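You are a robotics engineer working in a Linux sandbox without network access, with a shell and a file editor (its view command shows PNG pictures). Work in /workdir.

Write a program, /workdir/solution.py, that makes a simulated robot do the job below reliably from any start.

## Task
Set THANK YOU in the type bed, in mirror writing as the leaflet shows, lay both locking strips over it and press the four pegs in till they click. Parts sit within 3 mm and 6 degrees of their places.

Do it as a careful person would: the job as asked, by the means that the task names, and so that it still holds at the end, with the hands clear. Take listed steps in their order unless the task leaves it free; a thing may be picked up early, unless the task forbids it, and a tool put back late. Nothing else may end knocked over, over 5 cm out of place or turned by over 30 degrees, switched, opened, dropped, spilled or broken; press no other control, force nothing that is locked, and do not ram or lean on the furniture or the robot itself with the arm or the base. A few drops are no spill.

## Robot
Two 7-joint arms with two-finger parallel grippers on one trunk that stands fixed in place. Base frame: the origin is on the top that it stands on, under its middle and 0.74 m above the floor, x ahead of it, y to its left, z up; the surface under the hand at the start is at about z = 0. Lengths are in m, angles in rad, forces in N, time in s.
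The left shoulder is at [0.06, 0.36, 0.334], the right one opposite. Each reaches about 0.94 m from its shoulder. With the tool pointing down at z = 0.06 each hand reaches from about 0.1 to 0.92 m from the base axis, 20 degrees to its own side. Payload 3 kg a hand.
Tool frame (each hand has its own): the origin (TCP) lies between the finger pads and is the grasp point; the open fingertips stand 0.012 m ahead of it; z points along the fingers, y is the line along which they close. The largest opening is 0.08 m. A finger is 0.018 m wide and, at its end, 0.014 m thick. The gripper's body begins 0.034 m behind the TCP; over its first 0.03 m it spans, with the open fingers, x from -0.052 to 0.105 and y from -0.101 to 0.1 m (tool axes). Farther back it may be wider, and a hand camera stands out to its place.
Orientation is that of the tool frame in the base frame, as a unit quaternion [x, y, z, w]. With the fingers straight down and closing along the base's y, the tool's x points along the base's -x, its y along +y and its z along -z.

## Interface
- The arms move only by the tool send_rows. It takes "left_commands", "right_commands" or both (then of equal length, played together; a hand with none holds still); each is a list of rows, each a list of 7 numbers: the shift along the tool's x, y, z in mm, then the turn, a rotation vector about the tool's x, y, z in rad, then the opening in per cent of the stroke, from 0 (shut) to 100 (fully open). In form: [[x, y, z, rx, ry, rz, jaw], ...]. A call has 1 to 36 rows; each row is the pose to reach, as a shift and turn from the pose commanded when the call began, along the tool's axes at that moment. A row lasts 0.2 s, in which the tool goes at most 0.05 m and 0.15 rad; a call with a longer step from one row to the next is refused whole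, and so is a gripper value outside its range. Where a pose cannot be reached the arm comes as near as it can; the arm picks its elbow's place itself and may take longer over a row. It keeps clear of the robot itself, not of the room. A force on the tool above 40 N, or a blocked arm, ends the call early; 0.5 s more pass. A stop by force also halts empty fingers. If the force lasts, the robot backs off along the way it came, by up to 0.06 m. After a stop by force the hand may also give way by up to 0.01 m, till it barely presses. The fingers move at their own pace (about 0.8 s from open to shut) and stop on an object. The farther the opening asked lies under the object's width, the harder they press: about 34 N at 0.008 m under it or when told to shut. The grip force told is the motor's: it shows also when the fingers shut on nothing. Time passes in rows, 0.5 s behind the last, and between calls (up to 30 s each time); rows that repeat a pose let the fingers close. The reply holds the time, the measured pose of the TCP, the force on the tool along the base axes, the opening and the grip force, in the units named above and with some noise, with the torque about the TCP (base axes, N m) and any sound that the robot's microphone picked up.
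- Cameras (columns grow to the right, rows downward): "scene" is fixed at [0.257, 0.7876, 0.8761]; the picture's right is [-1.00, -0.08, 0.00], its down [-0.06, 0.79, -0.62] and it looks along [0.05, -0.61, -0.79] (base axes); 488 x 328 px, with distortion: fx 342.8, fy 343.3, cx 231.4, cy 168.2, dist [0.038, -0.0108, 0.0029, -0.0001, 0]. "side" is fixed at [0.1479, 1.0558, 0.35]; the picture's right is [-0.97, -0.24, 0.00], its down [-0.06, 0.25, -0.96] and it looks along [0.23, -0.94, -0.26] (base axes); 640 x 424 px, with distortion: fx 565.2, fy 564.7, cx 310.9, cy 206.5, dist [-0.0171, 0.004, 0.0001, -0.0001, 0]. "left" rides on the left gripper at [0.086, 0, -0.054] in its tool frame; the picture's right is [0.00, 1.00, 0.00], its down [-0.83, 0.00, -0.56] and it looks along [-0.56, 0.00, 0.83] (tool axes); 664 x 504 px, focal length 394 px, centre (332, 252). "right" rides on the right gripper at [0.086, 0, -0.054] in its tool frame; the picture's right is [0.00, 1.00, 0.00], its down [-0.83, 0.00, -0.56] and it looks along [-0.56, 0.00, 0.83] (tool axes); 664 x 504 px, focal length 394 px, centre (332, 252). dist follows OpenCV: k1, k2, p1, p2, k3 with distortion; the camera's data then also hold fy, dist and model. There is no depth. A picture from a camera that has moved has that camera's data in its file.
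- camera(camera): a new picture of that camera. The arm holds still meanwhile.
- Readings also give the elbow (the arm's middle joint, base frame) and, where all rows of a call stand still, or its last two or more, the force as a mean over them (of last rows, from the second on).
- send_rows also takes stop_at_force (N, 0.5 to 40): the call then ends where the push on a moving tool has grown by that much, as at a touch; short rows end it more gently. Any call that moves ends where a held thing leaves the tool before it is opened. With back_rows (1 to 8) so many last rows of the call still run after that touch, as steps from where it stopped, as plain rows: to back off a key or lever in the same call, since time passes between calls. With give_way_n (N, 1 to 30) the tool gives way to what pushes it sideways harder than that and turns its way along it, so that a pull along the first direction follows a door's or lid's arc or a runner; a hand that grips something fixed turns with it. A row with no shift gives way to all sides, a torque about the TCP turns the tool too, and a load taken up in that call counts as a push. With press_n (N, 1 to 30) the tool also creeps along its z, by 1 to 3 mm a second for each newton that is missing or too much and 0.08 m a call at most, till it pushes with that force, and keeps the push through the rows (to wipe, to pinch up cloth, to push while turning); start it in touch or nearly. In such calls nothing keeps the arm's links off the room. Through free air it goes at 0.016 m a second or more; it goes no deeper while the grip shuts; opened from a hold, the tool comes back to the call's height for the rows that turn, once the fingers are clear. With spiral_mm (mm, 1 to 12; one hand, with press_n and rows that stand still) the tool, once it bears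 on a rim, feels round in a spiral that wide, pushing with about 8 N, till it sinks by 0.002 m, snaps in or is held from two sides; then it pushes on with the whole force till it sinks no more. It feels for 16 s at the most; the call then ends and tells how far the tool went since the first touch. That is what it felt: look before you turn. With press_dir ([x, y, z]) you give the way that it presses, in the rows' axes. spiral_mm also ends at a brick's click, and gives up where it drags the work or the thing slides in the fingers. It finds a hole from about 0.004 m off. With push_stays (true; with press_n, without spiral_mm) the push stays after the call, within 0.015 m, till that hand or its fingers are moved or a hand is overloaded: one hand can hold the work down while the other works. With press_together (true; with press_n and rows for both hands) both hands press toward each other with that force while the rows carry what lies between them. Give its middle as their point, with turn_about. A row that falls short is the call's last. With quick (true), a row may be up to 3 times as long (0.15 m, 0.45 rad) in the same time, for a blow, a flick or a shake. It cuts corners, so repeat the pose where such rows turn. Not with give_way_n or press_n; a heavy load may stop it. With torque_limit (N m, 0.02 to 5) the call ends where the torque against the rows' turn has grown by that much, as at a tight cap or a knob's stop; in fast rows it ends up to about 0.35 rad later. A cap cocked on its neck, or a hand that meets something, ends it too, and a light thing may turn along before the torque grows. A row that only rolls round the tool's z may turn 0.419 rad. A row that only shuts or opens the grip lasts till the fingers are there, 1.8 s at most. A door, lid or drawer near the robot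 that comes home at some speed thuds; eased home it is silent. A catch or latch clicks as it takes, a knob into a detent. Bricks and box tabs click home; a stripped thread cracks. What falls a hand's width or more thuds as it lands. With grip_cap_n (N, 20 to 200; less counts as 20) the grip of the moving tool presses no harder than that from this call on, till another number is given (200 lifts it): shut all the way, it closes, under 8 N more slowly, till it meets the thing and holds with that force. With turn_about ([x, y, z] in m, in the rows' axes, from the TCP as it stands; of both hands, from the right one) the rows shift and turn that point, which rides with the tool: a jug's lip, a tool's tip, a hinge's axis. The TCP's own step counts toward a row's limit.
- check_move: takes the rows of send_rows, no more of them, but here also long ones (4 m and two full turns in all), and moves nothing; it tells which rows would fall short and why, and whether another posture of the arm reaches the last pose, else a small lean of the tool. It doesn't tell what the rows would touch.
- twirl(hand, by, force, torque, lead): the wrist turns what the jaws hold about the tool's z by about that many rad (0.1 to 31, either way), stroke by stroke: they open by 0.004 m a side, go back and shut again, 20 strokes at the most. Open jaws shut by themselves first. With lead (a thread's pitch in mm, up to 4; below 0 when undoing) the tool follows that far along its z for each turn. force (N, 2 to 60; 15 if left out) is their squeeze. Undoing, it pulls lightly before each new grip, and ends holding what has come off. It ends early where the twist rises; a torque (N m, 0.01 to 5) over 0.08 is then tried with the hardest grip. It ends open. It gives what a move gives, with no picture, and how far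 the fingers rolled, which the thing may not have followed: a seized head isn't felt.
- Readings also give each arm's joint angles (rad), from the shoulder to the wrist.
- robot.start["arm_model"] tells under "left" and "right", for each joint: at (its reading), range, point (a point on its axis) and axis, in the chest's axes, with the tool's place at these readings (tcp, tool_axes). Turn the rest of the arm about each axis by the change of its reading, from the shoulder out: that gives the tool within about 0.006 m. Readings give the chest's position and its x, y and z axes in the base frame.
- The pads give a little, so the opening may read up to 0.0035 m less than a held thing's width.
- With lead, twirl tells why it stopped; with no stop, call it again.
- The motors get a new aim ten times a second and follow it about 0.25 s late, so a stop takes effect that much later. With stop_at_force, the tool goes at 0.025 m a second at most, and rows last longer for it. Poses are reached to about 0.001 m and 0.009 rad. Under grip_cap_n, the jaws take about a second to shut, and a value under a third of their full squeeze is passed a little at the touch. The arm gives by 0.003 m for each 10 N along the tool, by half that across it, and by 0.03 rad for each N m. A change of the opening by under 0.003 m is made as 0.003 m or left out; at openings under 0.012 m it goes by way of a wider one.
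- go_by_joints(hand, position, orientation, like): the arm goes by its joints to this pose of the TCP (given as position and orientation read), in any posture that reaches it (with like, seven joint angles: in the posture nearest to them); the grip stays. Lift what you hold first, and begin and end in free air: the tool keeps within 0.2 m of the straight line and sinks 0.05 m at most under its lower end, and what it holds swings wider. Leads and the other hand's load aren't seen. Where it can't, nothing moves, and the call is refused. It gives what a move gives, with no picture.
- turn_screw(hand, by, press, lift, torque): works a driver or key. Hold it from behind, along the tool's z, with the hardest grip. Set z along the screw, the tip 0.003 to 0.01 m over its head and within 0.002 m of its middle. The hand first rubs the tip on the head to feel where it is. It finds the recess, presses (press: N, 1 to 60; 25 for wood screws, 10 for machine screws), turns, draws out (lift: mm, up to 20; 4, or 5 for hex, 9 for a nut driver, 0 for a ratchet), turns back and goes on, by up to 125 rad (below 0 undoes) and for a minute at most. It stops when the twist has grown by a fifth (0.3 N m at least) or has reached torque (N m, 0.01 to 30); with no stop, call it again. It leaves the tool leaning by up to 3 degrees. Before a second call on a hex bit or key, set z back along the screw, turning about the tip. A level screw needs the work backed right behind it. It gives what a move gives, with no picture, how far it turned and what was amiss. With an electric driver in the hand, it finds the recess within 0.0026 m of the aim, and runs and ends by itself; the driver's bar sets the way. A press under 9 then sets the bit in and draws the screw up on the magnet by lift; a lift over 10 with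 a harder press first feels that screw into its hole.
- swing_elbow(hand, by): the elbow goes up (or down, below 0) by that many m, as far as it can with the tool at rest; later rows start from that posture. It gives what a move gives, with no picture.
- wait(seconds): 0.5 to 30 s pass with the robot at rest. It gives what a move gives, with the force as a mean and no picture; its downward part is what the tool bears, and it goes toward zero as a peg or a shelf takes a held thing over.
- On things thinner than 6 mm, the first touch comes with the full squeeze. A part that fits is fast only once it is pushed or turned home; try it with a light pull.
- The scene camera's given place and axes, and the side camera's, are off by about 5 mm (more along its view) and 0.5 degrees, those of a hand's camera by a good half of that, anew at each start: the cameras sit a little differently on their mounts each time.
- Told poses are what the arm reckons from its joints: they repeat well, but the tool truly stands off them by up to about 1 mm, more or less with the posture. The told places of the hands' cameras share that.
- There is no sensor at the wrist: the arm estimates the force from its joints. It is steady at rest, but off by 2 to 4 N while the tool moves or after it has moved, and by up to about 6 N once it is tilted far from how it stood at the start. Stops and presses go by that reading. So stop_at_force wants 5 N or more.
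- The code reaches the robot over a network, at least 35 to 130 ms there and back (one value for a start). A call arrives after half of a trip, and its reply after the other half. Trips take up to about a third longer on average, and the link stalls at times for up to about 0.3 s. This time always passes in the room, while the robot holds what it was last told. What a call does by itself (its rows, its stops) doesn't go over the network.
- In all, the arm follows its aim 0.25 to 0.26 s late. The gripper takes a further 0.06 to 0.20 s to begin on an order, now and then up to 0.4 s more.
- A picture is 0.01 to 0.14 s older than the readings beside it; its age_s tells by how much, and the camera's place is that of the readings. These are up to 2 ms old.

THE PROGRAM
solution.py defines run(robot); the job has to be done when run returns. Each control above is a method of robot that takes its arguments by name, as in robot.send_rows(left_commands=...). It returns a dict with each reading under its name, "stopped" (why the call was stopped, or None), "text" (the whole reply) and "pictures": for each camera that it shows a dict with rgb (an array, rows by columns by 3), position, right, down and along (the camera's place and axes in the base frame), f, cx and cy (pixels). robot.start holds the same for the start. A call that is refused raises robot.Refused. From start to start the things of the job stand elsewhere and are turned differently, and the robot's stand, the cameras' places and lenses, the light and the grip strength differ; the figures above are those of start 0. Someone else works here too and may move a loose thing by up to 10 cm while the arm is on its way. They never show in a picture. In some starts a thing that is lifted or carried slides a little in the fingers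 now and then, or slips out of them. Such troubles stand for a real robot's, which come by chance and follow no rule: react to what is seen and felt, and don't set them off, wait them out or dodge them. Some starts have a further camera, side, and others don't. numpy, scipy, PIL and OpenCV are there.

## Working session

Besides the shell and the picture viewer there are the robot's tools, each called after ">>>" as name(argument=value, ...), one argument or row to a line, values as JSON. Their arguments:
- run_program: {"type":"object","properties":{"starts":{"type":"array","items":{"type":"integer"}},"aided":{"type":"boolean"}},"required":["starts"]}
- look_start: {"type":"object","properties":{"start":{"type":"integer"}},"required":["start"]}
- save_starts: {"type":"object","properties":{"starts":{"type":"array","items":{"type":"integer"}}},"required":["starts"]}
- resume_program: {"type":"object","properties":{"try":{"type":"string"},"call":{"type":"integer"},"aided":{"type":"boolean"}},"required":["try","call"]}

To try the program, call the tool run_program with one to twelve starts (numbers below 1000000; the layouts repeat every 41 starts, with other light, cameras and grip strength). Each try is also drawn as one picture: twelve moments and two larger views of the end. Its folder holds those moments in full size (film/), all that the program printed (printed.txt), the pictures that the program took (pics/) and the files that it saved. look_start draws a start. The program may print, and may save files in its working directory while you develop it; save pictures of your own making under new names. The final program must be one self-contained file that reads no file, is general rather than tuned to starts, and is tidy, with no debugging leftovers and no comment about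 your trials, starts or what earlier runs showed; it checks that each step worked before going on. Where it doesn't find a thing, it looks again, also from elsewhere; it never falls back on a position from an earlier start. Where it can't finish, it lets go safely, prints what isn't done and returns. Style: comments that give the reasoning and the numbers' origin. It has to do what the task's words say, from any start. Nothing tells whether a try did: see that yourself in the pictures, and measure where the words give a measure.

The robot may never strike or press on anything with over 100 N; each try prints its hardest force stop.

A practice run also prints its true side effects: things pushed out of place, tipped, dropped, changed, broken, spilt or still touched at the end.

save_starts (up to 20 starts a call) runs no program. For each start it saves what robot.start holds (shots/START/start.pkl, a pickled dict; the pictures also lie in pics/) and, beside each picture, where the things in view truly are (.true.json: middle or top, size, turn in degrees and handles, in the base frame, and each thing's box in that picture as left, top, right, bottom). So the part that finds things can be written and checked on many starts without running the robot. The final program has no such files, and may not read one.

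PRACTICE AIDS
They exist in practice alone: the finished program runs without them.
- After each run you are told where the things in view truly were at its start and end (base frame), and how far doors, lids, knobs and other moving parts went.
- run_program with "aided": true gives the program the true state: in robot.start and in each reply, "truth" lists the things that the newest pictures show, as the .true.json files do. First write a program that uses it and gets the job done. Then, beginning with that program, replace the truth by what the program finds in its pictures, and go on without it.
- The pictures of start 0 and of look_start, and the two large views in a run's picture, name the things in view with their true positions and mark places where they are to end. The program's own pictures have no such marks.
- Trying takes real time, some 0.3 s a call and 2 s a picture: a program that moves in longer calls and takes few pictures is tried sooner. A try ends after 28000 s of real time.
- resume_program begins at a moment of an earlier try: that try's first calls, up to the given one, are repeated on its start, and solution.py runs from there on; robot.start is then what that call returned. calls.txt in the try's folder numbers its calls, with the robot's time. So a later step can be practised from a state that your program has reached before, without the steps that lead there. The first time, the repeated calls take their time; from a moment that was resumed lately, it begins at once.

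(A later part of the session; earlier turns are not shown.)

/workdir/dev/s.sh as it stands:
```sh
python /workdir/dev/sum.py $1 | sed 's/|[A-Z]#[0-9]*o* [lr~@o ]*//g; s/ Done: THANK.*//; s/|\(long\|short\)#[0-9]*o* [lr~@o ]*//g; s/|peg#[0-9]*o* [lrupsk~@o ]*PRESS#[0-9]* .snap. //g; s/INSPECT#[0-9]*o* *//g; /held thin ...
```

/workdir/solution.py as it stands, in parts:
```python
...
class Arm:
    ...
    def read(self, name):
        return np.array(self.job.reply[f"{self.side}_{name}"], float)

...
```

```bash
cd /workdir && python dev/build.py dev/tail_save.py dev/tail_log.py && python -c "import ast;ast.parse(open('solution.py').read())" && cat dev/build.py && sed -n 1,330p src/p3_vision.py
```

```text
import sys,glob
# build.py [tail ...]
src=''.join(open(f).read() for f in sorted(glob.glob('/workdir/src/p*.py')))
for t in sys.argv[1:]: src+='\n\n'+open(t).read()
open('/workdir/solution.py','w').write(src)


# ---------------------------------------------------------------- what the things look like

def hues(rgb):
    """Log ratios red/green and green/blue: they hardly change with light and shade.
    The added 12 keeps the grain of dark pixels down."""
    logs = np.log(rgb + 12)
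    return logs[..., 0] - logs[..., 1], logs[..., 1] - logs[..., 2]


# How much of each colour a pair of hues has. Wood lies between (0.1, 0.15) and (0.5, 0.6),
# letters near (1.1, 0.15), pink (0.55, -0.1), green (-0.9, 0.1), brass (0.4, 1.2), grey (0, 0).
COLOURS = {"red": (1, -0.75), "pink": (1, -1.4), "green": (-1, 0), "brass": (0, 1),
           "wood": (0.7, 0.7), "grey": (-0.7, -0.7)}


def colour(rgb, name):
    if name == "dark":
        return -np.log(rgb.mean(-1) + 12)
    (first, second), weights = hues(rgb), COLOURS[name]
    return weights[0] * first + weights[1] * second


def coloured(rgb, name):
    """The pixels that have a part's colour."""
    amount = colour(rgb, name)
    if name == "brass":   # warm light takes the wood close to brass, so compare with the wood
        mask = amount > np.median(amount[amount > min(0.15, amount.mean())]) + 0.25
    elif name == "pink":
        mask = (amount > 0.25) & (hues(rgb)[1] < 0.08)
    else:
        mask = amount > {"red": 0.27, "green": 0.35}[name]
    return cv2.morphologyEx(mask.astype(np.uint8), cv2.MORPH_CLOSE, np.ones((3, 3))) > 0


# A shape is a union of convex pieces (arrays of corners) that stands out by one colour.
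Shape = namedtuple("Shape", "colour pieces")


def corners_of(box):
    return apply(box.pose, list(itertools.product(*np.outer(box.half + box.pad, (-1, 1)))))


def arc(angles, middle, height):
    return [(np.cos(a), middle + height * np.sin(a)) for a in np.radians(angles)]


# Middle lines of the mirrored letters, in half widths and half heights. E and L are spares.
LETTER_HALF, STROKE_RADIUS = np.array([6.7 * MM, 8.7 * MM]), 1.55 * MM
STROKES = {
    "T": [[(-1, 1), (1, 1)], [(0, 1), (0, -1)]],
    "H": [[(-1, -1), (-1, 1)], [(1, -1), (1, 1)], [(-1, 0), (1, 0)]],
    "A": [[(-1, -1), (0, 1), (1, -1)], [(-0.7, -0.42), (0.7, -0.42)]],
    "N": [[(-1, 1), (-1, -1), (1, 1), (1, -1)]],
    "K": [[(1, -1), (1, 1)], [(1, -0.15), (-0.9, 1)], [(0.3, 0.2), (-1, -1)]],
    "Y": [[(-1, 1), (0, 0), (1, 1)], [(0, 0), (0, -1)]],
    "O": [arc(range(0, 361, 30), 0, 1)],
    "U": [[(-1, 1), *arc(range(180, 361, 30), -0.3, 0.7), (1, 1)]],
    "E": [[(-0.85, 1), (1, 1), (1, -1), (-0.85, -1)], [(1, 0), (-0.47, 0)]],
    "L": [[(0.9, 1), (0.9, -1), (-0.8, -1)]],
}
HALF_TURN_ALIKE = ("H", "N", "O", "long", "short")


def letter_shape(letter):
    return Shape("red", [np.vstack([disc(STROKE_RADIUS, (BODY[2], BLOCK_TOP), *LETTER_HALF * end, 12)
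                                    for end in ends])
                         for line in STROKES[letter] for ends in zip(line, line[1:])])


def strip_shape(row):
    """Two rails, a bar between each two windows, and two end plates with round corners.
    Only the top face: the walls lie in the shade."""
    heights, end, corner = [STRIP_THICK], STRIP_LENGTH[row] / 2, 4 * MM
    middles, rail = [x for x, _ in pocket_places(row)], (STRIP_WIDTH - WINDOW[1]) / 2
    pieces = [slab((PITCH - WINDOW[0], STRIP_WIDTH - MM), heights, x + PITCH / 2)
              for x in middles[:-1]]
    for sign in (-1, 1):
        pieces.append(slab((2 * middles[-1] + PITCH, rail), heights, 0,
                           sign * (STRIP_WIDTH - rail) / 2))
        pieces.append(np.vstack(
            [slab((0, STRIP_WIDTH), heights, sign * (middles[-1] + WINDOW[0] / 2))]
            + [disc(corner, heights, sign * (end - corner), y * (STRIP_WIDTH / 2 - corner), 12)
               for y in (-1, 1)]))
    return Shape("green" if row == "long" else "pink", pieces)


BEVEL = 1.5 * MM
SHAPES = {name: letter_shape(name) for name in STROKES} | {row: strip_shape(row) for row in ROW_Y}
HEAD_FACE = disc(HEAD_RADIUS - BEVEL, [PEG_HALF])
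HEAD_CAP = np.vstack([HEAD_FACE, disc(HEAD_RADIUS, [PEG_HALF - BEVEL])])
SHAPES["peg"] = Shape("brass", [
    np.vstack([HEAD_CAP, disc(HEAD_RADIUS, [0])]),
    np.vstack([disc(SHANK_RADIUS, (MM, BEVEL - PEG_HALF)), disc(SHANK_RADIUS - BEVEL, [-PEG_HALF])])])
# A peg mirrors the strips, so over the bed any change of colour counts as an edge. Seen from the
# head's end its outline fits two slants; the rims of the head's bevel tell them apart.
PEG_RIMS = [Shape("any", [HEAD_FACE]), Shape("any", [HEAD_CAP])]
PEG_HEAD = [Shape("any", SHAPES["peg"].pieces[:1]), *PEG_RIMS]
WHOLE_PEG = [Shape("any", SHAPES["peg"].pieces), *PEG_RIMS]
BLOCK_WOOD = Shape("wood", [   # the foot has a 2 mm chamfer that leads it into its pocket
    np.vstack([slab(FOOT, (2 * MM, FOOT[2])), slab(np.array(FOOT) - 4 * MM, [0])]),
    np.vstack([slab(BODY, (MM, BODY[2] - BEVEL)), slab(np.array(BODY) - 2 * BEVEL, [BODY[2]])])])
BED_SHAPES = [Shape("dark", [slab(POCKET_SIZE, [BED_TOP], *place[:2, 3])
                             for place in LETTER_PLACE.values()]),
              Shape("brass", [disc(SOCKET_RADII[1], (BED_TOP, SOCKET_TOP), *place[:2, 3])
                              for place in PEG_PLACES])]
LEAFLET_SHAPE = Shape("grey", [apply(turn("x", -LEAFLET_LEAN),
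                                     slab((LEAFLET_WIDTH, 0), (0.002, 0.3)))])


# ---------------------------------------------------------------- pictures

class View:
    """A picture from a hand's camera."""

    def __init__(self, picture, arm):
        self.rgb = cv2.GaussianBlur(picture["rgb"].astype(np.float32), (0, 0), 0.7)
        self.arm, self.tool, self.fingers = arm, arm.pose, arm.fingers()
        self.links = np.vstack([arm.spheres()[:7], arm.other.spheres()])   # what may be in the way
        self.focal = picture["f"]
        self.centre = np.array([picture["cx"], picture["cy"]]) - 0.5   # as an array index
        self.told = shift(*picture["position"])
        axes = np.array([picture["right"], picture["down"], picture["along"]]).T
        self.told[:3, :3] = Rotation.from_matrix(axes).as_matrix()

    @property
    def pose(self):
        return self.told @ self.arm.mount

    def pixels(self, local):
        """Where points given in the camera's frame appear."""
        return self.focal * local[..., :2] / np.maximum(local[..., 2:], 1e-3) + self.centre

    def project(self, points):
        return self.pixels(apply(inverse(self.pose), points))

    def ground(self, pixels, height):
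        """The points at this height that these pixels show; far off, above the horizon."""
        pose, offsets = self.pose, (np.atleast_2d(pixels) - self.centre) / self.focal
        rays = np.c_[offsets, np.ones(len(offsets))] @ pose[:3, :3].T
        return pose[:3, 3] + rays * (height - pose[2, 3]) / np.minimum(rays[:, 2:], -0.05)

    def distance(self, point):
        return np.linalg.norm(point - self.pose[:3, 3])

    def sample(self, image, pixels):
        return cv2.remap(image, pixels.astype(np.float32), None, cv2.INTER_LINEAR,
                         borderMode=cv2.BORDER_REPLICATE)

    def paint(self, pieces, grow):
        """A mask of the picture's rim and of convex pieces given in the base frame."""
        mask = np.zeros(self.rgb.shape[:2], np.uint8)
        for piece in pieces:
            hull = cv2.convexHull(np.clip(self.project(piece), -1e4, 1e4).astype(np.float32))
            cv2.fillConvexPoly(mask, np.round(hull * 16).astype(np.int32), 1, shift=4)
        mask[[0, -1]] = mask[:, [0, -1]] = 1
        return cv2.dilate(mask, np.ones((2 * grow + 1,) * 2, np.uint8)) > 0

    @cached_property
    def hidden(self):
        return self.paint(self.fingers, grow=5)

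    def clear(self, pixels, hidden=None):
        """Which of these pixels are in the picture and not covered by the fingers, or the given mask."""
        hidden = self.hidden if hidden is None else hidden
        index = np.clip(np.round(pixels), 0, np.array(hidden.shape[::-1]) - 1).astype(int)
        return ~hidden[index[..., 1], index[..., 0]]

    def shows(self, spots, table):
        """On which of these spots of the table a part would be in plain view."""
        eye = self.pose[:3, 3]
        corners = spots[:, None] + slab((0.04, 0.04), (0, BLOCK_TOP))
        distances = np.linalg.norm(eye - spots, axis=1)
        return (self.clear(self.project(corners)).all(1) & (distances < min(0.5, 1.5 * eye[2]))
                & Obstacles(table.tall_solids(), self.links).let_see(eye, spots + [0, 0, 0.01]))

    def near(self, mask, point, radius):
        """The pixels of the mask that seem to lie within this distance of the point."""
        pixels, reach = np.argwhere(mask)[:, ::-1], radius * self.focal / self.distance(point)
        return pixels[np.linalg.norm(pixels - self.project(point), axis=1) < reach]

    def blobs(self, mask, height, areas):
        """Patches of the mask whose area, if they lie at this height, is in the given range:
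        their pixels and the points that those show."""
        count, labels, stats, middles = cv2.connectedComponentsWithStats(
            (mask & ~self.hidden).astype(np.uint8))
        for label in np.flatnonzero(stats[1:, cv2.CC_STAT_AREA] >= 8) + 1:
            distance = self.distance(self.ground(middles[label], height)[0])
            # A pixel near the picture's rim takes in a smaller angle.
            pixel_area = self.focal / np.linalg.norm([*middles[label] - self.centre, self.focal]) ** 3
            if areas[0] < stats[label, cv2.CC_STAT_AREA] * pixel_area * distance ** 2 < areas[1]:
                left, top, width, rows = stats[label, :4]
                pixels = np.argwhere(labels[top:top + rows, left:left + width] == label)
                pixels = pixels[:, ::-1] + [left, top]
                yield pixels, self.ground(pixels, height)


# ---------------------------------------------------------------- fitting outlines

def outline(view, pieces, pose):
    """Points of a shape that lie on its outline in the picture, and the outward directions
    there. The pose is the shape's in the camera's frame."""
    points, normals, owners, sides = [], [], [], []
    for number, piece in enumerate(pieces):
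        local = apply(pose, piece)
        if local[:, 2].min() < 0.02:
            continue
        pixels = view.pixels(local)
        ring = cv2.convexHull(pixels.astype(np.float32), returnPoints=False)[:, 0]
        following = np.roll(ring, -1)
        runs = pixels[following] - pixels[ring]
        lengths = np.linalg.norm(runs, axis=1) + 1e-9
        outward = runs[:, ::-1] * [1, -1] / lengths[:, None]
        ends = np.cumsum(lengths)
        marks = np.arange(0.5, ends[-1], np.clip(ends[-1] / 40, 2, 7))
        side = np.searchsorted(ends, marks)
        share = 1 - (ends[side] - marks) / lengths[side]
        points.append(piece[ring[side]] + share[:, None] * (piece[following] - piece[ring])[side])
        normals.append(outward[side])
        owners.append(np.full(len(side), number))
        sides.append((number, outward, (outward * pixels[ring]).sum(1)))
    if not points:
        return np.zeros((0, 3)), np.zeros((0, 2))
    points, normals, owners = np.vstack(points), np.vstack(normals), np.concatenate(owners)
    beside = view.pixels(apply(pose, points)) + 1.5 * normals
    keep = np.ones(len(points), bool)
    for number, outward, levels in sides:
        keep &= (owners == number) | ((beside @ outward.T - levels).max(1) > 0)
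    return points[keep], normals[keep]


def find_edges(view, shape, pose, reach, hidden):
    """Look across the outline, up to `reach` pixels each way, for where the colour ends.
    Returns the points, their directions, the edges' pixels and whether each was found."""
    points, normals = outline(view, shape.pieces, pose)
    pixels = view.pixels(apply(pose, points))
    visible = view.clear(pixels, hidden)
    points, normals, pixels = points[visible], normals[visible], pixels[visible]
    if not len(points):
        return points, normals, pixels, np.zeros(0, bool)
    steps = np.arange(-reach - 3, reach + 3.1, 0.5)
    profiles = view.sample(view.rgb, pixels[:, None] + steps[:, None] * normals[:, None])
    if shape.colour == "any":
        drops = np.linalg.norm(gaussian_filter1d(np.log(profiles + 12), 1.6, axis=1, order=1), axis=2)
    else:
        amounts = colour(profiles, shape.colour)
        if shape.colour in ("green", "pink"):   # a strip's walls differ from its top by shade alone
            amounts *= profiles.mean(2) / 130
        drops = -2 * gaussian_filter1d(amounts, 1.6, axis=1, order=1)
    peaks = (drops >= np.roll(drops, 1, 1)) & (drops >= np.roll(drops, -1, 1))
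    best = (drops * peaks * (abs(steps) <= reach) * np.exp(-0.5 * (steps / reach) ** 2)).argmax(1)
    each = np.arange(len(points))
    found = (drops[each, best] > 0.025) & (abs(steps[best]) <= reach)
    # Log colours put a blurred edge too far to the dark side; plain values place it fairly.
    slopes = gaussian_filter1d(profiles, 1.6, axis=1, order=1)
    strength = (slopes * slopes[each, best][:, None]).sum(2)
    best = (strength * (abs(steps - steps[best, None]) <= 1)).argmax(1).clip(1, len(steps) - 2)
    before, at, after = (strength[each, best + k] for k in (-1, 0, 1))
    fraction = (0.5 * (before - after) / np.minimum(before - 2 * at + after, -1e-9)).clip(-1, 1)
    return points, normals, pixels + (steps[best] + 0.5 * fraction)[:, None] * normals, found


# agreement: the share of the visible outline that lies on an edge; seen: its length in points.
Fit = namedtuple("Fit", "pose agreement seen")


def adjust(views, shapes, placing, spread, reach, covering=None):
    """Least squares for the numbers that placing(numbers, view) turns into the thing's pose in
    the camera's frame. They start at 0 and are expected within `spread`. The search narrows
    from `reach` (m) down to 2 pixels. The pieces that cover the thing are the fingers, unless
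    others are given. Returns the numbers, the agreement and the points seen."""
    spread = np.asarray(spread, float)
    free, numbers = np.flatnonzero(spread), np.zeros(len(spread))
    hidden = [view.hidden if covering is None else view.paint(covering, 4) for view in views]
    for share in (1, 0.6, 0.3, 0.15, 0):
        edges = []
        for view, mask in zip(views, hidden):
            pose = placing(numbers, view)
            per_metre = view.focal / np.linalg.norm(pose[:3, 3])
            width = max(2.0, round(share * reach * per_metre))
            parts = zip(*(find_edges(view, shape, pose, width, mask) for shape in shapes))
            edges.append((view, *map(np.concatenate, parts), width, per_metre))
        found = np.concatenate([edge[4] for edge in edges])
        widths, scales = (np.concatenate([np.full(len(edge[4]), edge[k]) for edge in edges])
                          for k in (5, 6))
        if found.sum() < 8:
            return numbers, 0.0, len(found)

        def misses(numbers):
            return np.concatenate([
                ((view.pixels(apply(placing(numbers, view), points)) - pixels) * normals).sum(1)
                for view, points, normals, pixels, *_ in edges])

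        miss = misses(numbers)
        slopes = np.array([(misses(numbers + 1e-5 * np.eye(len(spread))[k]) - miss) / 1e-5
                           for k in free]).T
        step = np.zeros(len(free))
        for _ in range(5):
            # Neighbouring points err alike, so each counts as if it were off by 1.5 pixels.
            weights = found / (1 + ((miss + slopes @ step) / (0.3 * widths)) ** 2) / 1.5 ** 2
            step = -np.linalg.solve(slopes.T * weights @ slopes + np.diag(spread[free] ** -2.0),
                                    slopes.T * weights @ miss + numbers[free] / spread[free] ** 2)
        numbers[free] += step
    close = abs(misses(numbers)) < np.maximum(1.0, 0.35 * MM * scales)
    return numbers, (found & close).mean(), len(found)


ON_TABLE = (0.01, 0.01, 0, 0, 0, 0.3)


def fit(views, shapes, pose, spread=ON_TABLE, reach=3 * MM, axes=None, covering=None):
    """Refine a pose. Its shifts and turns count along the given axes, or the base's."""
    frame = np.eye(4) if axes is None else axes.copy()
    frame[:3, 3] = pose[:3, 3]
    rest = inverse(frame) @ pose
    cameras = {view: inverse(view.pose) @ frame for view in views}
    twist, agreement, seen = adjust(
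        views, shapes, lambda twist, view: cameras[view] @ from_twist(twist) @ rest,
        spread, reach, covering)
    return Fit(frame @ from_twist(twist) @ rest, agreement, seen)


def best_fit(fits):
    return max(fits, key=lambda fit: fit.agreement, default=Fit(None, 0.0, 0))


def fit_bed_near(view, bed):
    """The rows of pockets have many false fits, so several starts are tried."""
    starts = ((0, 0), (-0.01, 0), (0.01, 0), (0, -0.01), (0, 0.01))
```

>>> run_program(
  starts=[83,84,85,86,87,88,89,90,92,93,94,95],
)

```text
start 83: the program ran to its end; ended at 1298 s after 836 calls; force stops 0; side effects: none; picture: runs/041_start83/film.png
truly, at the start (base frame, m): letter t block middle [0.357, 0.51, 0.019], turned 55.0 degrees; letter h block middle [0.111, 0.145, 0.019], turned -180.0 degrees; letter a block middle [0.388, 0.418, 0.019], turned 142.0 degrees; letter n block middle [0.558, -0.049, 0.019], turned -138.0 degrees; letter k block middle [0.216, 0.454, 0.019], turned -12.0 degrees; long locking strip middle [0.494, 0.471, 0.004], turned 85.0 degrees; letter y block middle [0.331, 0.024, 0.019], turned -163.0 degrees; letter o block middle [0.34, 0.363, 0.019], turned 156.0 degrees; letter u block middle [0.194, -0.099, 0.019], turned 133.0 degrees; short locking strip middle [0.464, 0.259, 0.004], turned -58.0 degrees; locking peg middle [0.38, 0.073, 0.009], turned -140.0 degrees; locking peg middle [0.189, 0.139, 0.009], turned -129.0 degrees; locking peg middle [0.193, -0.174, 0.009], turned -130.0 degrees; locking peg middle [0.097, -0.064, 0.009], turned -177.0 degrees; leaflet middle [0.664, 0.2, 0.133], turned -90.0 degrees; letter e block middle [0.285, 0.51, 0.019], turned -75.0 degrees
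truly, at the end (base frame, m): letter t block middle [0.339, 0.14, 0.031], turned -90.0 degrees; letter h block middle [0.339, 0.17, 0.031], turned 90.0 degrees; letter a block middle [0.339, 0.2, 0.031], turned -90.0 degrees; letter n block middle [0.339, 0.23, 0.031], turned -90.0 degrees; letter k block middle [0.339, 0.26, 0.031], turned -90.0 degrees; long locking strip middle [0.339, 0.2, 0.03], turned -90.0 degrees; letter y block middle [0.281, 0.17, 0.031], turned -90.0 degrees; letter o block middle [0.281, 0.2, 0.031], turned 90.0 degrees; letter u block middle [0.281, 0.23, 0.031], turned -90.0 degrees; short locking strip middle [0.281, 0.2, 0.03], turned -90.0 degrees; locking peg middle [0.281, 0.14, 0.034], turned 75.0 degrees; locking peg middle [0.339, 0.29, 0.034], turned 74.0 degrees; locking peg middle [0.281, 0.26, 0.034], turned -46.0 degrees; locking peg middle [0.339, 0.11, 0.034], turned 75.0 degrees; letter e block middle [0.285, 0.51, 0.019], turned -75.0 degrees
Done: THANK YOU is set, both strips lie over it and all four pegs clicked.

start 84: the program ran to its end; ended at 1099 s after 710 calls; force stops 0; side effects: none; picture: runs/041_start84/film.png
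truly, at the start (base frame, m): letter t block middle [0.204, 0.252, 0.019], turned -28.0 degrees; letter h block middle [0.339, -0.348, 0.019], turned -124.0 degrees; letter a block middle [0.107, 0.225, 0.019], turned 150.0 degrees; letter n block middle [0.309, -0.278, 0.019], turned 52.0 degrees; letter k block middle [0.45, 0.091, 0.019], turned 113.0 degrees; long locking strip middle [0.465, 0.398, 0.004], turned 85.0 degrees; letter y block middle [0.155, -0.025, 0.019], turned 86.0 degrees; letter o block middle [0.362, 0.343, 0.019], turned 126.0 degrees; letter u block middle [0.191, -0.125, 0.019], turned 52.0 degrees; short locking strip middle [0.402, -0.023, 0.004], turned -12.0 degrees; locking peg middle [0.284, 0.216, 0.009], turned -49.0 degrees; locking peg middle [0.155, 0.125, 0.009], turned 142.0 degrees; locking peg middle [0.363, 0.242, 0.009], turned 167.0 degrees; locking peg middle [0.462, -0.09, 0.009], turned -15.0 degrees; leaflet middle [0.604, 0.041, 0.133], turned -94.0 degrees; printing ink tin middle [0.67, 0.62, 0.025], turned -86.0 degrees
truly, at the end (base frame, m): letter t block middle [0.289, -0.01, 0.031], turned -90.0 degrees; letter h block middle [0.289, 0.02, 0.031], turned -90.0 degrees; letter a block middle [0.289, 0.05, 0.031], turned -90.0 degrees; letter n block middle [0.289, 0.08, 0.031], turned 90.0 degrees; letter k block middle [0.289, 0.11, 0.031], turned -90.0 degrees; long locking strip middle [0.289, 0.05, 0.03], turned -90.0 degrees; letter y block middle [0.231, 0.02, 0.031], turned -90.0 degrees; letter o block middle [0.231, 0.05, 0.031], turned 90.0 degrees; letter u block middle [0.231, 0.08, 0.031], turned -90.0 degrees; short locking strip middle [0.231, 0.05, 0.03], turned 90.0 degrees; locking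 peg middle [0.289, -0.04, 0.034], turned -77.0 degrees; locking peg middle [0.231, 0.11, 0.034], turned 135.0 degrees; locking peg middle [0.289, 0.14, 0.034], turned 76.0 degrees; locking peg middle [0.231, -0.01, 0.034], turned 74.0 degrees
Done: THANK YOU is set, both strips lie over it and all four pegs clicked.

start 85: the program ran to its end; ended at 1038 s after 705 calls; force stops 0; side effects: none; picture: runs/041_start85/film.png
truly, at the start (base frame, m): letter t block middle [0.132, 0.198, 0.019], turned 36.0 degrees; letter h block middle [0.171, -0.214, 0.019], turned 91.0 degrees; letter a block middle [0.191, -0.018, 0.019], turned 76.0 degrees; letter n block middle [0.21, -0.159, 0.019], turned -136.0 degrees; letter k block middle [0.241, 0.293, 0.019], turned 40.0 degrees; long locking strip middle [0.392, 0.332, 0.004], turned -83.0 degrees; letter y block middle [0.144, 0.084, 0.019], turned -85.0 degrees; letter o block middle [0.314, 0.415, 0.019], turned -120.0 degrees; letter u block middle [0.391, -0.214, 0.019], turned 33.0 degrees; short locking strip middle [0.38, 0.129, 0.004], turned -113.0 degrees; locking peg middle [0.359, -0.092, 0.009], turned 17.0 degrees; locking peg middle [0.452, 0.004, 0.009], turned 102.0 degrees; locking peg middle [0.26, -0.043, 0.009], turned -46.0 degrees; locking peg middle [0.466, 0.109, 0.009], turned -75.0 degrees; leaflet middle [0.597, 0.212, 0.133], turned -91.0 degrees; letter l block middle [0.23, -0.095, 0.019], turned -110.0 degrees
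truly, at the end (base frame, m): letter t block middle [0.289, 0.09, 0.031], turned -90.0 degrees; letter h block middle [0.289, 0.12, 0.031], turned 90.0 degrees; letter a block middle [0.289, 0.15, 0.031], turned -90.0 degrees; letter n block middle [0.289, 0.18, 0.031], turned -90.0 degrees; letter k block middle [0.289, 0.21, 0.031], turned -90.0 degrees; long locking strip middle [0.289, 0.15, 0.03], turned -90.0 degrees; letter y block middle [0.231, 0.12, 0.031], turned -90.0 degrees; letter o block middle [0.231, 0.15, 0.031], turned 90.0 degrees; letter u block middle [0.231, 0.18, 0.031], turned -90.0 degrees; short locking strip middle [0.231, 0.15, 0.03], turned 90.0 degrees; locking peg middle [0.289, 0.06, 0.034], turned 75.0 degrees; locking peg middle [0.231, 0.21, 0.034], turned 76.0 degrees; locking peg middle [0.289, 0.24, 0.034], turned 75.0 degrees; locking peg middle [0.231, 0.09, 0.034], turned 74.0 degrees; letter e block middle [0.235, 0.46, 0.019], turned -75.0 degrees
Done: THANK YOU is set, both strips lie over it and all four pegs clicked.

start 86: the program ran to its end; ended at 1033 s after 690 calls; force stops 0; side effects: none; picture: runs/041_start86/film.png
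truly, at the start (base frame, m): letter t block middle [0.433, 0.222, 0.019], turned 9.0 degrees; letter h block middle [0.243, 0.058, 0.019], turned 165.0 degrees; letter a block middle [0.424, 0.295, 0.019], turned -76.0 degrees; letter n block middle [0.418, 0.13, 0.019], turned -130.0 degrees; letter k block middle [0.2, 0.304, 0.019], turned -101.0 degrees; long locking strip middle [0.247, 0.615, 0.004], turned -164.0 degrees; letter y block middle [0.458, -0.176, 0.019], turned 78.0 degrees; letter o block middle [0.197, 0.234, 0.019], turned -128.0 degrees; letter u block middle [0.126, -0.12, 0.019], turned 55.0 degrees; short locking strip middle [0.516, 0.156, 0.004], turned -93.0 degrees; locking peg middle [0.33, 0.015, 0.009], turned 87.0 degrees; locking peg middle [0.375, -0.048, 0.009], turned -79.0 degrees; locking peg middle [0.345, -0.209, 0.009], turned -104.0 degrees; locking peg middle [0.417, 0.079, 0.009], turned 49.0 degrees; leaflet middle [0.664, 0.2, 0.133], turned -90.0 degrees; carton of blank cards middle [0.69, -0.42, 0.035], turned -83.0 degrees
truly, at the end (base frame, m): letter t block middle [0.339, 0.14, 0.031], turned -90.0 degrees; letter h block middle [0.339, 0.17, 0.031], turned 90.0 degrees; letter a block middle [0.339, 0.2, 0.031], turned -90.0 degrees; letter n block middle [0.339, 0.23, 0.031], turned -90.0 degrees; letter k block middle [0.339, 0.26, 0.031], turned -90.0 degrees; long locking strip middle [0.339, 0.2, 0.03], turned 90.0 degrees; letter y block middle [0.281, 0.17, 0.031], turned -90.0 degrees; letter o block middle [0.281, 0.2, 0.031], turned 90.0 degrees; letter u block middle [0.281, 0.23, 0.031], turned -90.0 degrees; short locking strip middle [0.281, 0.2, 0.03], turned -90.0 degrees; locking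 peg middle [0.281, 0.26, 0.034], turned 73.0 degrees; locking peg middle [0.339, 0.11, 0.034], turned -81.0 degrees; locking peg middle [0.281, 0.14, 0.034], turned -76.0 degrees; locking peg middle [0.339, 0.29, 0.034], turned 105.0 degrees; letter e block middle [0.285, 0.51, 0.019], turned -75.0 degrees
Done: THANK YOU is set, both strips lie over it and all four pegs clicked.

start 87: the program ran to its end; ended at 988 s after 690 calls; force stops 0; side effects: none; picture: runs/041_start87/film.png
truly, at the start (base frame, m): letter t block middle [0.453, 0.28, 0.019], turned 166.0 degrees; letter h block middle [0.431, 0.209, 0.019], turned -22.0 degrees; letter a block middle [0.286, 0.355, 0.019], turned 115.0 degrees; letter n block middle [0.343, -0.25, 0.019], turned 143.0 degrees; letter k block middle [0.349, 0.338, 0.019], turned 87.0 degrees; long locking strip middle [0.473, 0.486, 0.004], turned 175.0 degrees; letter y block middle [0.5, -0.051, 0.019], turned -111.0 degrees; letter o block middle [0.532, 0.162, 0.019], turned 82.0 degrees; letter u block middle [0.125, 0.032, 0.019], turned -47.0 degrees; short locking strip middle [0.431, 0.067, 0.004], turned 118.0 degrees; locking peg middle [0.524, -0.187, 0.009], turned -74.0 degrees; locking peg middle [0.517, 0.052, 0.009], turned 136.0 degrees; locking peg middle [0.523, -0.099, 0.009], turned 82.0 degrees; locking peg middle [0.375, -0.085, 0.009], turned -15.0 degrees; leaflet middle [0.664, 0.089, 0.133], turned -90.0 degrees; letter l block middle [0.28, -0.145, 0.019], turned -110.0 degrees
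truly, at the end (base frame, m): letter t block middle [0.339, 0.04, 0.031], turned -90.0 degrees; letter h block middle [0.339, 0.07, 0.031], turned -90.0 degrees; letter a block middle [0.339, 0.1, 0.031], turned -90.0 degrees; letter n block middle [0.339, 0.13, 0.031], turned 90.0 degrees; letter k block middle [0.339, 0.16, 0.031], turned -90.0 degrees; long locking strip middle [0.339, 0.1, 0.03], turned 90.0 degrees; letter y block middle [0.281, 0.07, 0.031], turned -90.0 degrees; letter o block middle [0.281, 0.1, 0.031], turned -90.0 degrees; letter u block middle [0.281, 0.13, 0.031], turned -90.0 degrees; short locking strip middle [0.281, 0.1, 0.03], turned 90.0 degrees; locking peg middle [0.281, 0.04, 0.034], turned -77.0 degrees; locking peg middle [0.281, 0.16, 0.034], turned 75.0 degrees; locking peg middle [0.339, 0.01, 0.034], turned -101.0 degrees; locking peg middle [0.339, 0.19, 0.034], turned -88.0 degrees; letter e block middle [0.285, 0.41, 0.019], turned -75.0 degrees
Done: THANK YOU is set, both strips lie over it and all four pegs clicked.

start 88: the program ran to its end; ended at 853 s after 591 calls; force stops 0; side effects: none; picture: runs/041_start88/film.png
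truly, at the start (base frame, m): letter t block middle [0.34, 0.136, 0.019], turned 65.0 degrees; letter h block middle [0.379, -0.316, 0.019], turned 167.0 degrees; letter a block middle [0.338, 0.241, 0.019], turned 54.0 degrees; letter n block middle [0.495, -0.195, 0.019], turned 62.0 degrees; letter k block middle [0.401, 0.115, 0.019], turned 155.0 degrees; long locking strip middle [0.493, 0.15, 0.004], turned -93.0 degrees; letter y block middle [0.249, -0.221, 0.019], turned -171.0 degrees; letter o block middle [0.192, -0.043, 0.019], turned 18.0 degrees; letter u block middle [0.525, -0.294, 0.019], turned -76.0 degrees; short locking strip middle [0.485, -0.064, 0.004], turned 55.0 degrees; locking peg middle [0.31, 0.075, 0.009], turned -53.0 degrees; locking peg middle [0.361, -0.203, 0.009], turned 120.0 degrees; locking peg middle [0.578, -0.314, 0.009], turned -108.0 degrees; locking peg middle [0.442, -0.176, 0.009], turned -3.0 degrees; leaflet middle [0.66, -0.03, 0.133], turned -91.0 degrees; letter l block middle [0.28, -0.295, 0.019], turned -110.0 degrees
truly, at the end (base frame, m): letter t block middle [0.339, -0.11, 0.031], turned -90.0 degrees; letter h block middle [0.339, -0.08, 0.031], turned -90.0 degrees; letter a block middle [0.339, -0.05, 0.031], turned -90.0 degrees; letter n block middle [0.339, -0.02, 0.031], turned 90.0 degrees; letter k block middle [0.339, 0.01, 0.031], turned -90.0 degrees; long locking strip middle [0.339, -0.05, 0.03], turned -90.0 degrees; letter y block middle [0.281, -0.08, 0.031], turned -90.0 degrees; letter o block middle [0.281, -0.05, 0.031], turned 90.0 degrees; letter u block middle [0.281, -0.02, 0.031], turned -90.0 degrees; short locking strip middle [0.281, -0.05, 0.03], turned 90.0 degrees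; locking peg middle [0.281, -0.11, 0.034], turned 93.0 degrees; locking peg middle [0.339, -0.14, 0.034], turned -90.0 degrees; locking peg middle [0.339, 0.04, 0.034], turned -94.0 degrees
Done: THANK YOU is set, both strips lie over it and all four pegs clicked.

start 89: the program ran to its end; ended at 866 s after 594 calls; force stops 0; side effects: none; picture: runs/041_start89/film.png
truly, at the start (base frame, m): letter t block middle [0.301, 0.327, 0.019], turned 171.0 degrees; letter h block middle [0.506, -0.179, 0.019], turned 157.0 degrees; letter a block middle [0.469, 0.35, 0.019], turned -98.0 degrees; letter n block middle [0.189, 0.048, 0.019], turned -14.0 degrees; letter k block middle [0.509, 0.188, 0.019], turned -174.0 degrees; long locking strip middle [0.076, 0.209, 0.004], turned 5.0 degrees; letter y block middle [0.339, -0.132, 0.019], turned -140.0 degrees; letter o block middle [0.328, 0.255, 0.019], turned 86.0 degrees; letter u block middle [0.238, -0.255, 0.019], turned 64.0 degrees; short locking strip middle [0.413, 0.153, 0.004], turned 93.0 degrees; locking peg middle [0.161, -0.007, 0.009], turned 139.0 degrees; locking peg middle [0.489, -0.07, 0.009], turned -49.0 degrees; locking peg middle [0.465, 0.063, 0.009], turned -72.0 degrees; locking peg middle [0.283, -0.206, 0.009], turned -169.0 degrees; leaflet middle [0.664, 0.1, 0.133], turned -90.0 degrees; letter e block middle [0.285, 0.41, 0.019], turned -75.0 degrees
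truly, at the end (base frame, m): letter t block middle [0.339, 0.04, 0.031], turned -90.0 degrees; letter h block middle [0.339, 0.07, 0.031], turned -90.0 degrees; letter a block middle [0.339, 0.1, 0.031], turned -90.0 degrees; letter n block middle [0.339, 0.13, 0.031], turned 90.0 degrees; letter k block middle [0.339, 0.16, 0.031], turned -90.0 degrees; long locking strip middle [0.339, 0.1, 0.03], turned 90.0 degrees; letter y block middle [0.281, 0.07, 0.031], turned -90.0 degrees; letter o block middle [0.281, 0.1, 0.031], turned 90.0 degrees; letter u block middle [0.281, 0.13, 0.031], turned -90.0 degrees; short locking strip middle [0.281, 0.1, 0.03], turned 90.0 degrees; locking peg middle [0.339, 0.01, 0.034], turned 79.0 degrees; locking peg middle [0.281, 0.04, 0.034], turned -95.0 degrees; locking peg middle [0.281, 0.16, 0.034], turned 105.0 degrees; locking peg middle [0.339, 0.19, 0.034], turned 82.0 degrees; letter e block middle [0.285, 0.41, 0.019], turned -75.0 degrees
Done: THANK YOU is set, both strips lie over it and all four pegs clicked.

start 90: the program ran to its end; ended at 1389 s after 893 calls; force stops 1, the hardest at 47 N; side effects: none; picture: runs/041_start90/film.png
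truly, at the start (base frame, m): letter t block middle [0.442, 0.285, 0.019], turned 53.0 degrees; letter h block middle [0.258, -0.13, 0.019], turned 96.0 degrees; letter a block middle [0.228, 0.208, 0.019], turned 20.0 degrees; letter n block middle [0.366, -0.207, 0.019], turned -121.0 degrees; letter k block middle [0.199, 0.061, 0.019], turned 174.0 degrees; long locking strip middle [0.508, 0.333, 0.004], turned -89.0 degrees; letter y block middle [0.529, -0.263, 0.019], turned 154.0 degrees; letter o block middle [0.486, 0.159, 0.019], turned -140.0 degrees; letter u block middle [0.205, -0.159, 0.019], turned 137.0 degrees; short locking strip middle [0.476, -0.017, 0.004], turned -129.0 degrees; locking peg middle [0.44, 0.095, 0.009], turned -179.0 degrees; locking peg middle [0.405, -0.365, 0.009], turned -63.0 degrees; locking peg middle [0.137, 0.026, 0.009], turned 73.0 degrees; locking peg middle [0.177, -0.106, 0.009], turned 39.0 degrees; leaflet middle [0.659, 0.037, 0.133], turned -92.0 degrees; carton of blank cards middle [0.69, -0.57, 0.035], turned -83.0 degrees
truly, at the end (base frame, m): letter t block middle [0.339, -0.01, 0.031], turned -90.0 degrees; letter h block middle [0.339, 0.02, 0.031], turned 90.0 degrees; letter a block middle [0.339, 0.05, 0.031], turned -90.0 degrees; letter n block middle [0.339, 0.08, 0.031], turned -90.0 degrees; letter k block middle [0.339, 0.11, 0.031], turned -90.0 degrees; long locking strip middle [0.339, 0.05, 0.03], turned -90.0 degrees; letter y block middle [0.281, 0.02, 0.031], turned -90.0 degrees; letter o block middle [0.281, 0.05, 0.031], turned 90.0 degrees; letter u block middle [0.281, 0.08, 0.031], turned -90.0 degrees; short locking strip middle [0.281, 0.05, 0.03], turned -90.0 degrees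; locking peg middle [0.339, -0.04, 0.034], turned 90.0 degrees; locking peg middle [0.281, -0.01, 0.034], turned -76.0 degrees; locking peg middle [0.339, 0.14, 0.034], turned 96.0 degrees; locking peg middle [0.281, 0.11, 0.034], turned 43.0 degrees; letter e block middle [0.285, 0.36, 0.019], turned -75.0 degrees
Done: THANK YOU is set, both strips lie over it and all four pegs clicked.

start 92: the program ran to its end; ended at 961 s after 643 calls; force stops 0; side effects: none; picture: runs/041_start92/film.png
truly, at the start (base frame, m): letter t block middle [0.147, 0.163, 0.019], turned 133.0 degrees; letter h block middle [0.164, 0.028, 0.019], turned -15.0 degrees; letter a block middle [0.405, 0.236, 0.019], turned -23.0 degrees; letter n block middle [0.14, -0.169, 0.019], turned -79.0 degrees; letter k block middle [0.328, 0.319, 0.019], turned 179.0 degrees; long locking strip middle [0.301, 0.519, 0.004], turned -5.0 degrees; letter y block middle [0.302, -0.029, 0.019], turned 105.0 degrees; letter o block middle [0.156, 0.083, 0.019], turned 160.0 degrees; letter u block middle [0.428, 0.028, 0.019], turned 71.0 degrees; short locking strip middle [0.419, 0.17, 0.004], turned -2.0 degrees; locking peg middle [0.358, -0.204, 0.009], turned 25.0 degrees; locking peg middle [0.337, -0.086, 0.009], turned -166.0 degrees; locking peg middle [0.447, 0.079, 0.009], turned 20.0 degrees; locking peg middle [0.089, 0.013, 0.009], turned 43.0 degrees; leaflet middle [0.614, 0.15, 0.133], turned -90.0 degrees; letter e block middle [0.235, 0.46, 0.019], turned -75.0 degrees
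truly, at the end (base frame, m): letter t block middle [0.289, 0.09, 0.031], turned -90.0 degrees; letter h block middle [0.289, 0.12, 0.031], turned -90.0 degrees; letter a block middle [0.289, 0.15, 0.031], turned -90.0 degrees; letter n block middle [0.289, 0.18, 0.031], turned 90.0 degrees; letter k block middle [0.289, 0.21, 0.031], turned -90.0 degrees; long locking strip middle [0.289, 0.15, 0.03], turned -90.0 degrees; letter y block middle [0.231, 0.12, 0.031], turned -90.0 degrees; letter o block middle [0.231, 0.15, 0.031], turned 90.0 degrees; letter u block middle [0.231, 0.18, 0.031], turned -90.0 degrees; short locking strip middle [0.231, 0.15, 0.03], turned 90.0 degrees; locking peg middle [0.231, 0.21, 0.034], turned 90.0 degrees; locking peg middle [0.231, 0.09, 0.034], turned -85.0 degrees; locking peg middle [0.289, 0.24, 0.034], turned 164.0 degrees; locking peg middle [0.289, 0.06, 0.034], turned -135.0 degrees; letter e block middle [0.235, 0.46, 0.019], turned -75.0 degrees
Done: THANK YOU is set, both strips lie over it and all four pegs clicked.

start 93: the program ran to its end; ended at 821 s after 557 calls; force stops 0; side effects: none; picture: runs/041_start93/film.png
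truly, at the start (base frame, m): letter t block middle [0.194, 0.265, 0.019], turned 94.0 degrees; letter h block middle [0.489, -0.291, 0.019], turned -161.0 degrees; letter a block middle [0.297, 0.286, 0.019], turned 165.0 degrees; letter n block middle [0.31, -0.093, 0.019], turned 24.0 degrees; letter k block middle [0.423, 0.225, 0.019], turned -28.0 degrees; long locking strip middle [0.369, 0.396, 0.004], turned -86.0 degrees; letter y block middle [0.572, -0.258, 0.019], turned 154.0 degrees; letter o block middle [0.215, -0.023, 0.019], turned 135.0 degrees; letter u block middle [0.357, -0.261, 0.019], turned -20.0 degrees; short locking strip middle [0.486, 0.156, 0.004], turned 90.0 degrees; locking peg middle [0.419, 0.175, 0.009], turned -168.0 degrees; locking peg middle [0.515, -0.12, 0.009], turned 113.0 degrees; locking peg middle [0.258, -0.347, 0.009], turned -48.0 degrees; locking peg middle [0.148, -0.161, 0.009], turned -174.0 degrees; leaflet middle [0.665, 0.095, 0.133], turned -91.0 degrees; carton of blank cards middle [0.69, -0.52, 0.035], turned -83.0 degrees
truly, at the end (base frame, m): letter t block middle [0.339, 0.04, 0.031], turned -90.0 degrees; letter h block middle [0.339, 0.07, 0.031], turned -90.0 degrees; letter a block middle [0.339, 0.1, 0.031], turned -90.0 degrees; letter n block middle [0.339, 0.13, 0.031], turned 90.0 degrees; letter k block middle [0.339, 0.16, 0.031], turned -90.0 degrees; long locking strip middle [0.339, 0.1, 0.03], turned 90.0 degrees; letter y block middle [0.281, 0.07, 0.031], turned -90.0 degrees; letter o block middle [0.281, 0.1, 0.031], turned 90.0 degrees; letter u block middle [0.281, 0.13, 0.031], turned -90.0 degrees; short locking strip middle [0.281, 0.1, 0.03], turned 90.0 degrees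; locking peg middle [0.339, 0.19, 0.035], turned 79.0 degrees; locking peg middle [0.281, 0.16, 0.034], turned 80.0 degrees; locking peg middle [0.339, 0.01, 0.034], turned 96.0 degrees; locking peg middle [0.281, 0.04, 0.034], turned 80.0 degrees; letter e block middle [0.285, 0.41, 0.019], turned -75.0 degrees
Done: THANK YOU is set, both strips lie over it and all four pegs clicked.

start 94: the program ran to its end; ended at 935 s after 652 calls; force stops 0; side effects: none; picture: runs/041_start94/film.png
truly, at the start (base frame, m): letter t block middle [0.371, 0.362, 0.019], turned -128.0 degrees; letter h block middle [0.209, -0.168, 0.019], turned -114.0 degrees; letter a block middle [0.43, 0.196, 0.019], turned -61.0 degrees; letter n block middle [0.474, 0.121, 0.019], turned 14.0 degrees; letter k block middle [0.308, 0.356, 0.019], turned 49.0 degrees; long locking strip middle [0.5, 0.315, 0.004], turned 98.0 degrees; letter y block middle [0.42, -0.014, 0.019], turned 77.0 degrees; letter o block middle [0.408, 0.139, 0.019], turned 73.0 degrees; letter u block middle [0.145, -0.03, 0.019], turned -3.0 degrees; short locking strip middle [0.146, 0.096, 0.004], turned 91.0 degrees; locking peg middle [0.302, 0.249, 0.009], turned -106.0 degrees; locking peg middle [0.564, -0.157, 0.009], turned 61.0 degrees; locking peg middle [0.335, -0.083, 0.009], turned 136.0 degrees; locking peg middle [0.365, -0.318, 0.009], turned -2.0 degrees; leaflet middle [0.654, 0.189, 0.133], turned -90.0 degrees; letter e block middle [0.285, 0.41, 0.019], turned -75.0 degrees
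truly, at the end (base frame, m): letter t block middle [0.339, 0.04, 0.031], turned -90.0 degrees; letter h block middle [0.339, 0.07, 0.031], turned -90.0 degrees; letter a block middle [0.339, 0.1, 0.031], turned -90.0 degrees; letter n block middle [0.339, 0.13, 0.031], turned -90.0 degrees; letter k block middle [0.339, 0.16, 0.031], turned -90.0 degrees; long locking strip middle [0.339, 0.1, 0.03], turned -90.0 degrees; letter y block middle [0.281, 0.07, 0.031], turned -90.0 degrees; letter o block middle [0.281, 0.1, 0.031], turned 90.0 degrees; letter u block middle [0.281, 0.13, 0.031], turned -90.0 degrees; short locking strip middle [0.281, 0.1, 0.03], turned 90.0 degrees; locking peg middle [0.339, 0.19, 0.034], turned 105.0 degrees; locking peg middle [0.339, 0.01, 0.034], turned 89.0 degrees; locking peg middle [0.281, 0.16, 0.034], turned 87.0 degrees; locking peg middle [0.281, 0.04, 0.034], turned -75.0 degrees; letter e block middle [0.285, 0.41, 0.019], turned -75.0 degrees
Done: THANK YOU is set, both strips lie over it and all four pegs clicked.

start 95: the program ran to its end; ended at 980 s after 669 calls; force stops 0; side effects: none; picture: runs/041_start95/film.png
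truly, at the start (base frame, m): letter t block middle [0.176, 0.192, 0.019], turned 99.0 degrees; letter h block middle [0.327, -0.209, 0.019], turned 58.0 degrees; letter a block middle [0.281, 0.182, 0.019], turned 168.0 degrees; letter n block middle [0.509, -0.173, 0.019], turned -175.0 degrees; letter k block middle [0.506, 0.033, 0.019], turned -45.0 degrees; long locking strip middle [0.537, 0.267, 0.004], turned -25.0 degrees; letter y block middle [0.504, -0.088, 0.019], turned 179.0 degrees; letter o block middle [0.191, -0.002, 0.019], turned -97.0 degrees; letter u block middle [0.547, -0.347, 0.019], turned -45.0 degrees; short locking strip middle [0.418, -0.028, 0.004], turned -94.0 degrees; locking peg middle [0.392, -0.292, 0.009], turned -139.0 degrees; locking peg middle [0.131, -0.122, 0.009], turned -20.0 degrees; locking peg middle [0.31, -0.474, 0.009], turned 155.0 degrees; locking peg middle [0.413, -0.134, 0.009], turned 104.0 degrees; leaflet middle [0.657, -0.055, 0.133], turned -89.0 degrees; letter l block middle [0.28, -0.295, 0.019], turned -110.0 degrees
truly, at the end (base frame, m): letter t block middle [0.339, -0.11, 0.031], turned -90.0 degrees; letter h block middle [0.339, -0.08, 0.031], turned 90.0 degrees; letter a block middle [0.339, -0.05, 0.031], turned -90.0 degrees; letter n block middle [0.339, -0.02, 0.031], turned -90.0 degrees; letter k block middle [0.339, 0.01, 0.031], turned -90.0 degrees; long locking strip middle [0.339, -0.05, 0.03], turned -90.0 degrees; letter y block middle [0.281, -0.08, 0.031], turned -90.0 degrees; letter o block middle [0.281, -0.05, 0.031], turned -90.0 degrees; letter u block middle [0.281, -0.02, 0.031], turned -90.0 degrees; short locking strip middle [0.281, -0.05, 0.03], turned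 -90.0 degrees; locking peg middle [0.339, 0.04, 0.034], turned -86.0 degrees; locking peg middle [0.281, -0.11, 0.034], turned 105.0 degrees; locking peg middle [0.339, -0.14, 0.034], turned 104.0 degrees
Done: THANK YOU is set, both strips lie over it and all four pegs clicked.
```

```bash
cd /workdir && sh dev/s.sh 041; grep -n "exceed\|above\|40 N\|force on the tool" runs/041_start90/log.txt | grep -v "changed by as much" | cut -c1-260
```

```text
== 041_start83 ['832', '1297.6']
 SURVEY#20RRx 
   [Lost block K slipped out of the left hand] SEARCH#227 EXAMINE#233o lsk~o
   [Lost block K may have rolled over] SEARCH#261 EXAMINE#265 lloR r~ r 
   [Lost the long strip slipped out of the left hand] SEARCH#460 EXAMINE#462 lo |peg#572R lup~ llo
   [Lost a peg slipped out of the left hand] SEARCH#614 EXAMINE#618 llo r@ PRESS#660 'snap' |peg#669 lup~ llo
   [Lost a peg slipped out of the left hand] SEARCH#705 EXAMINE#708 llo r@ PRESS#753 'snap' 
== 041_start84 ['710', '1099.1']
 SURVEY#20o |peg#427 llo
   [Lost a peg slipped out of the left hand] SEARCH#440 EXAMINE#442 EXAMINE#456 llo r@ PRESS#507 'snap' 
== 041_start85 ['705', '1037.5']
 SURVEY#21 
== 041_start86 ['689', '1033.2']
 SURVEY#20Ro 
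   [Lost block H slipped out of the right hand] SEARCH#121 EXAMINE#124 r@ sk~
   [Lost the short strip slipped out of the left hand] SEARCH#436 EXAMINE#438 lsk~ l 
== 041_start87 ['690', '987.9']
 SURVEY#20 |H#76
   [Lost block H is no longer where it was] SEARCH#81 EXAMINE#83 l@ 
   [Lost block A slipped out of the left hand] SEARCH#155 EXAMINE#157o l |peg#638 rlo l 'snap' PRESS#681 
== 041_start88 ['591', '852.7']
 SURVEY#20 
== 041_start89 ['594', '866.3']
 SURVEY#20 sk~ r sk~ lo 
== 041_start90 ['893', '1388.8']
o SURVEY#20 
   [Lost block Y slipped out of the right hand] SEARCH#193 EXAMINE#199 cpu9 rsk~ cpu9
   [Lost block Y may have rolled over] SEARCH#237 EXAMINE#239 cpu8 llo
   [Lost block Y slipped out of the left hand] SEARCH#272 EXAMINE#277 cpu8 llo r~ r
   [Lost block Y slipped out of the right hand] SEARCH#345 EXAMINE#350o rup~
   [Lost block Y may have rolled over] SEARCH#391 EXAMINE#393 llo r~ r |peg#688 llo
   [Lost a peg slipped out of the left hand] SEARCH#702 EXAMINE#705 llo
   [Lost a peg slipped out of the left hand] SEARCH#723 EXAMINE#727 lbo rup~ rlo l@ PRESS#806 'snap' |peg#817 rlo
   [Lost a peg slipped out of the right hand] SEARCH#831 EXAMINE#833o rlo l@ PRESS#880 'snap' 
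== 041_start92 ['642', '961.4']
 SURVEY#21Rooo False
   [Setback the right hand missed block K] r 
== 041_start93 ['556', '820.9']
 SURVEY#20 |peg#387R llo r@ PRESS#437 'snap' 
== 041_start94 ['652', '934.8']
 SURVEY#20oo 
   [Lost block T slipped out of the left hand] SEARCH#64 EXAMINE#68o cpu8 llo r~ l 
== 041_start95 ['669', '980.0']
 SURVEY#21o |peg#528oo rup~
   [Lost a peg slipped out of the right hand] SEARCH#548 EXAMINE#551 rsk~oo rbo lup~ rlo l@ PRESS#653 'snap' 
644:      #814 t1268.4 send_rows left {'stop_at_force': 35} [281.6 111.   58.2] F [-0.4 -0.8  0.5] w0.0 {'heard': 'snap'} the force on the tool passed its limit at 47 N (the readings
```

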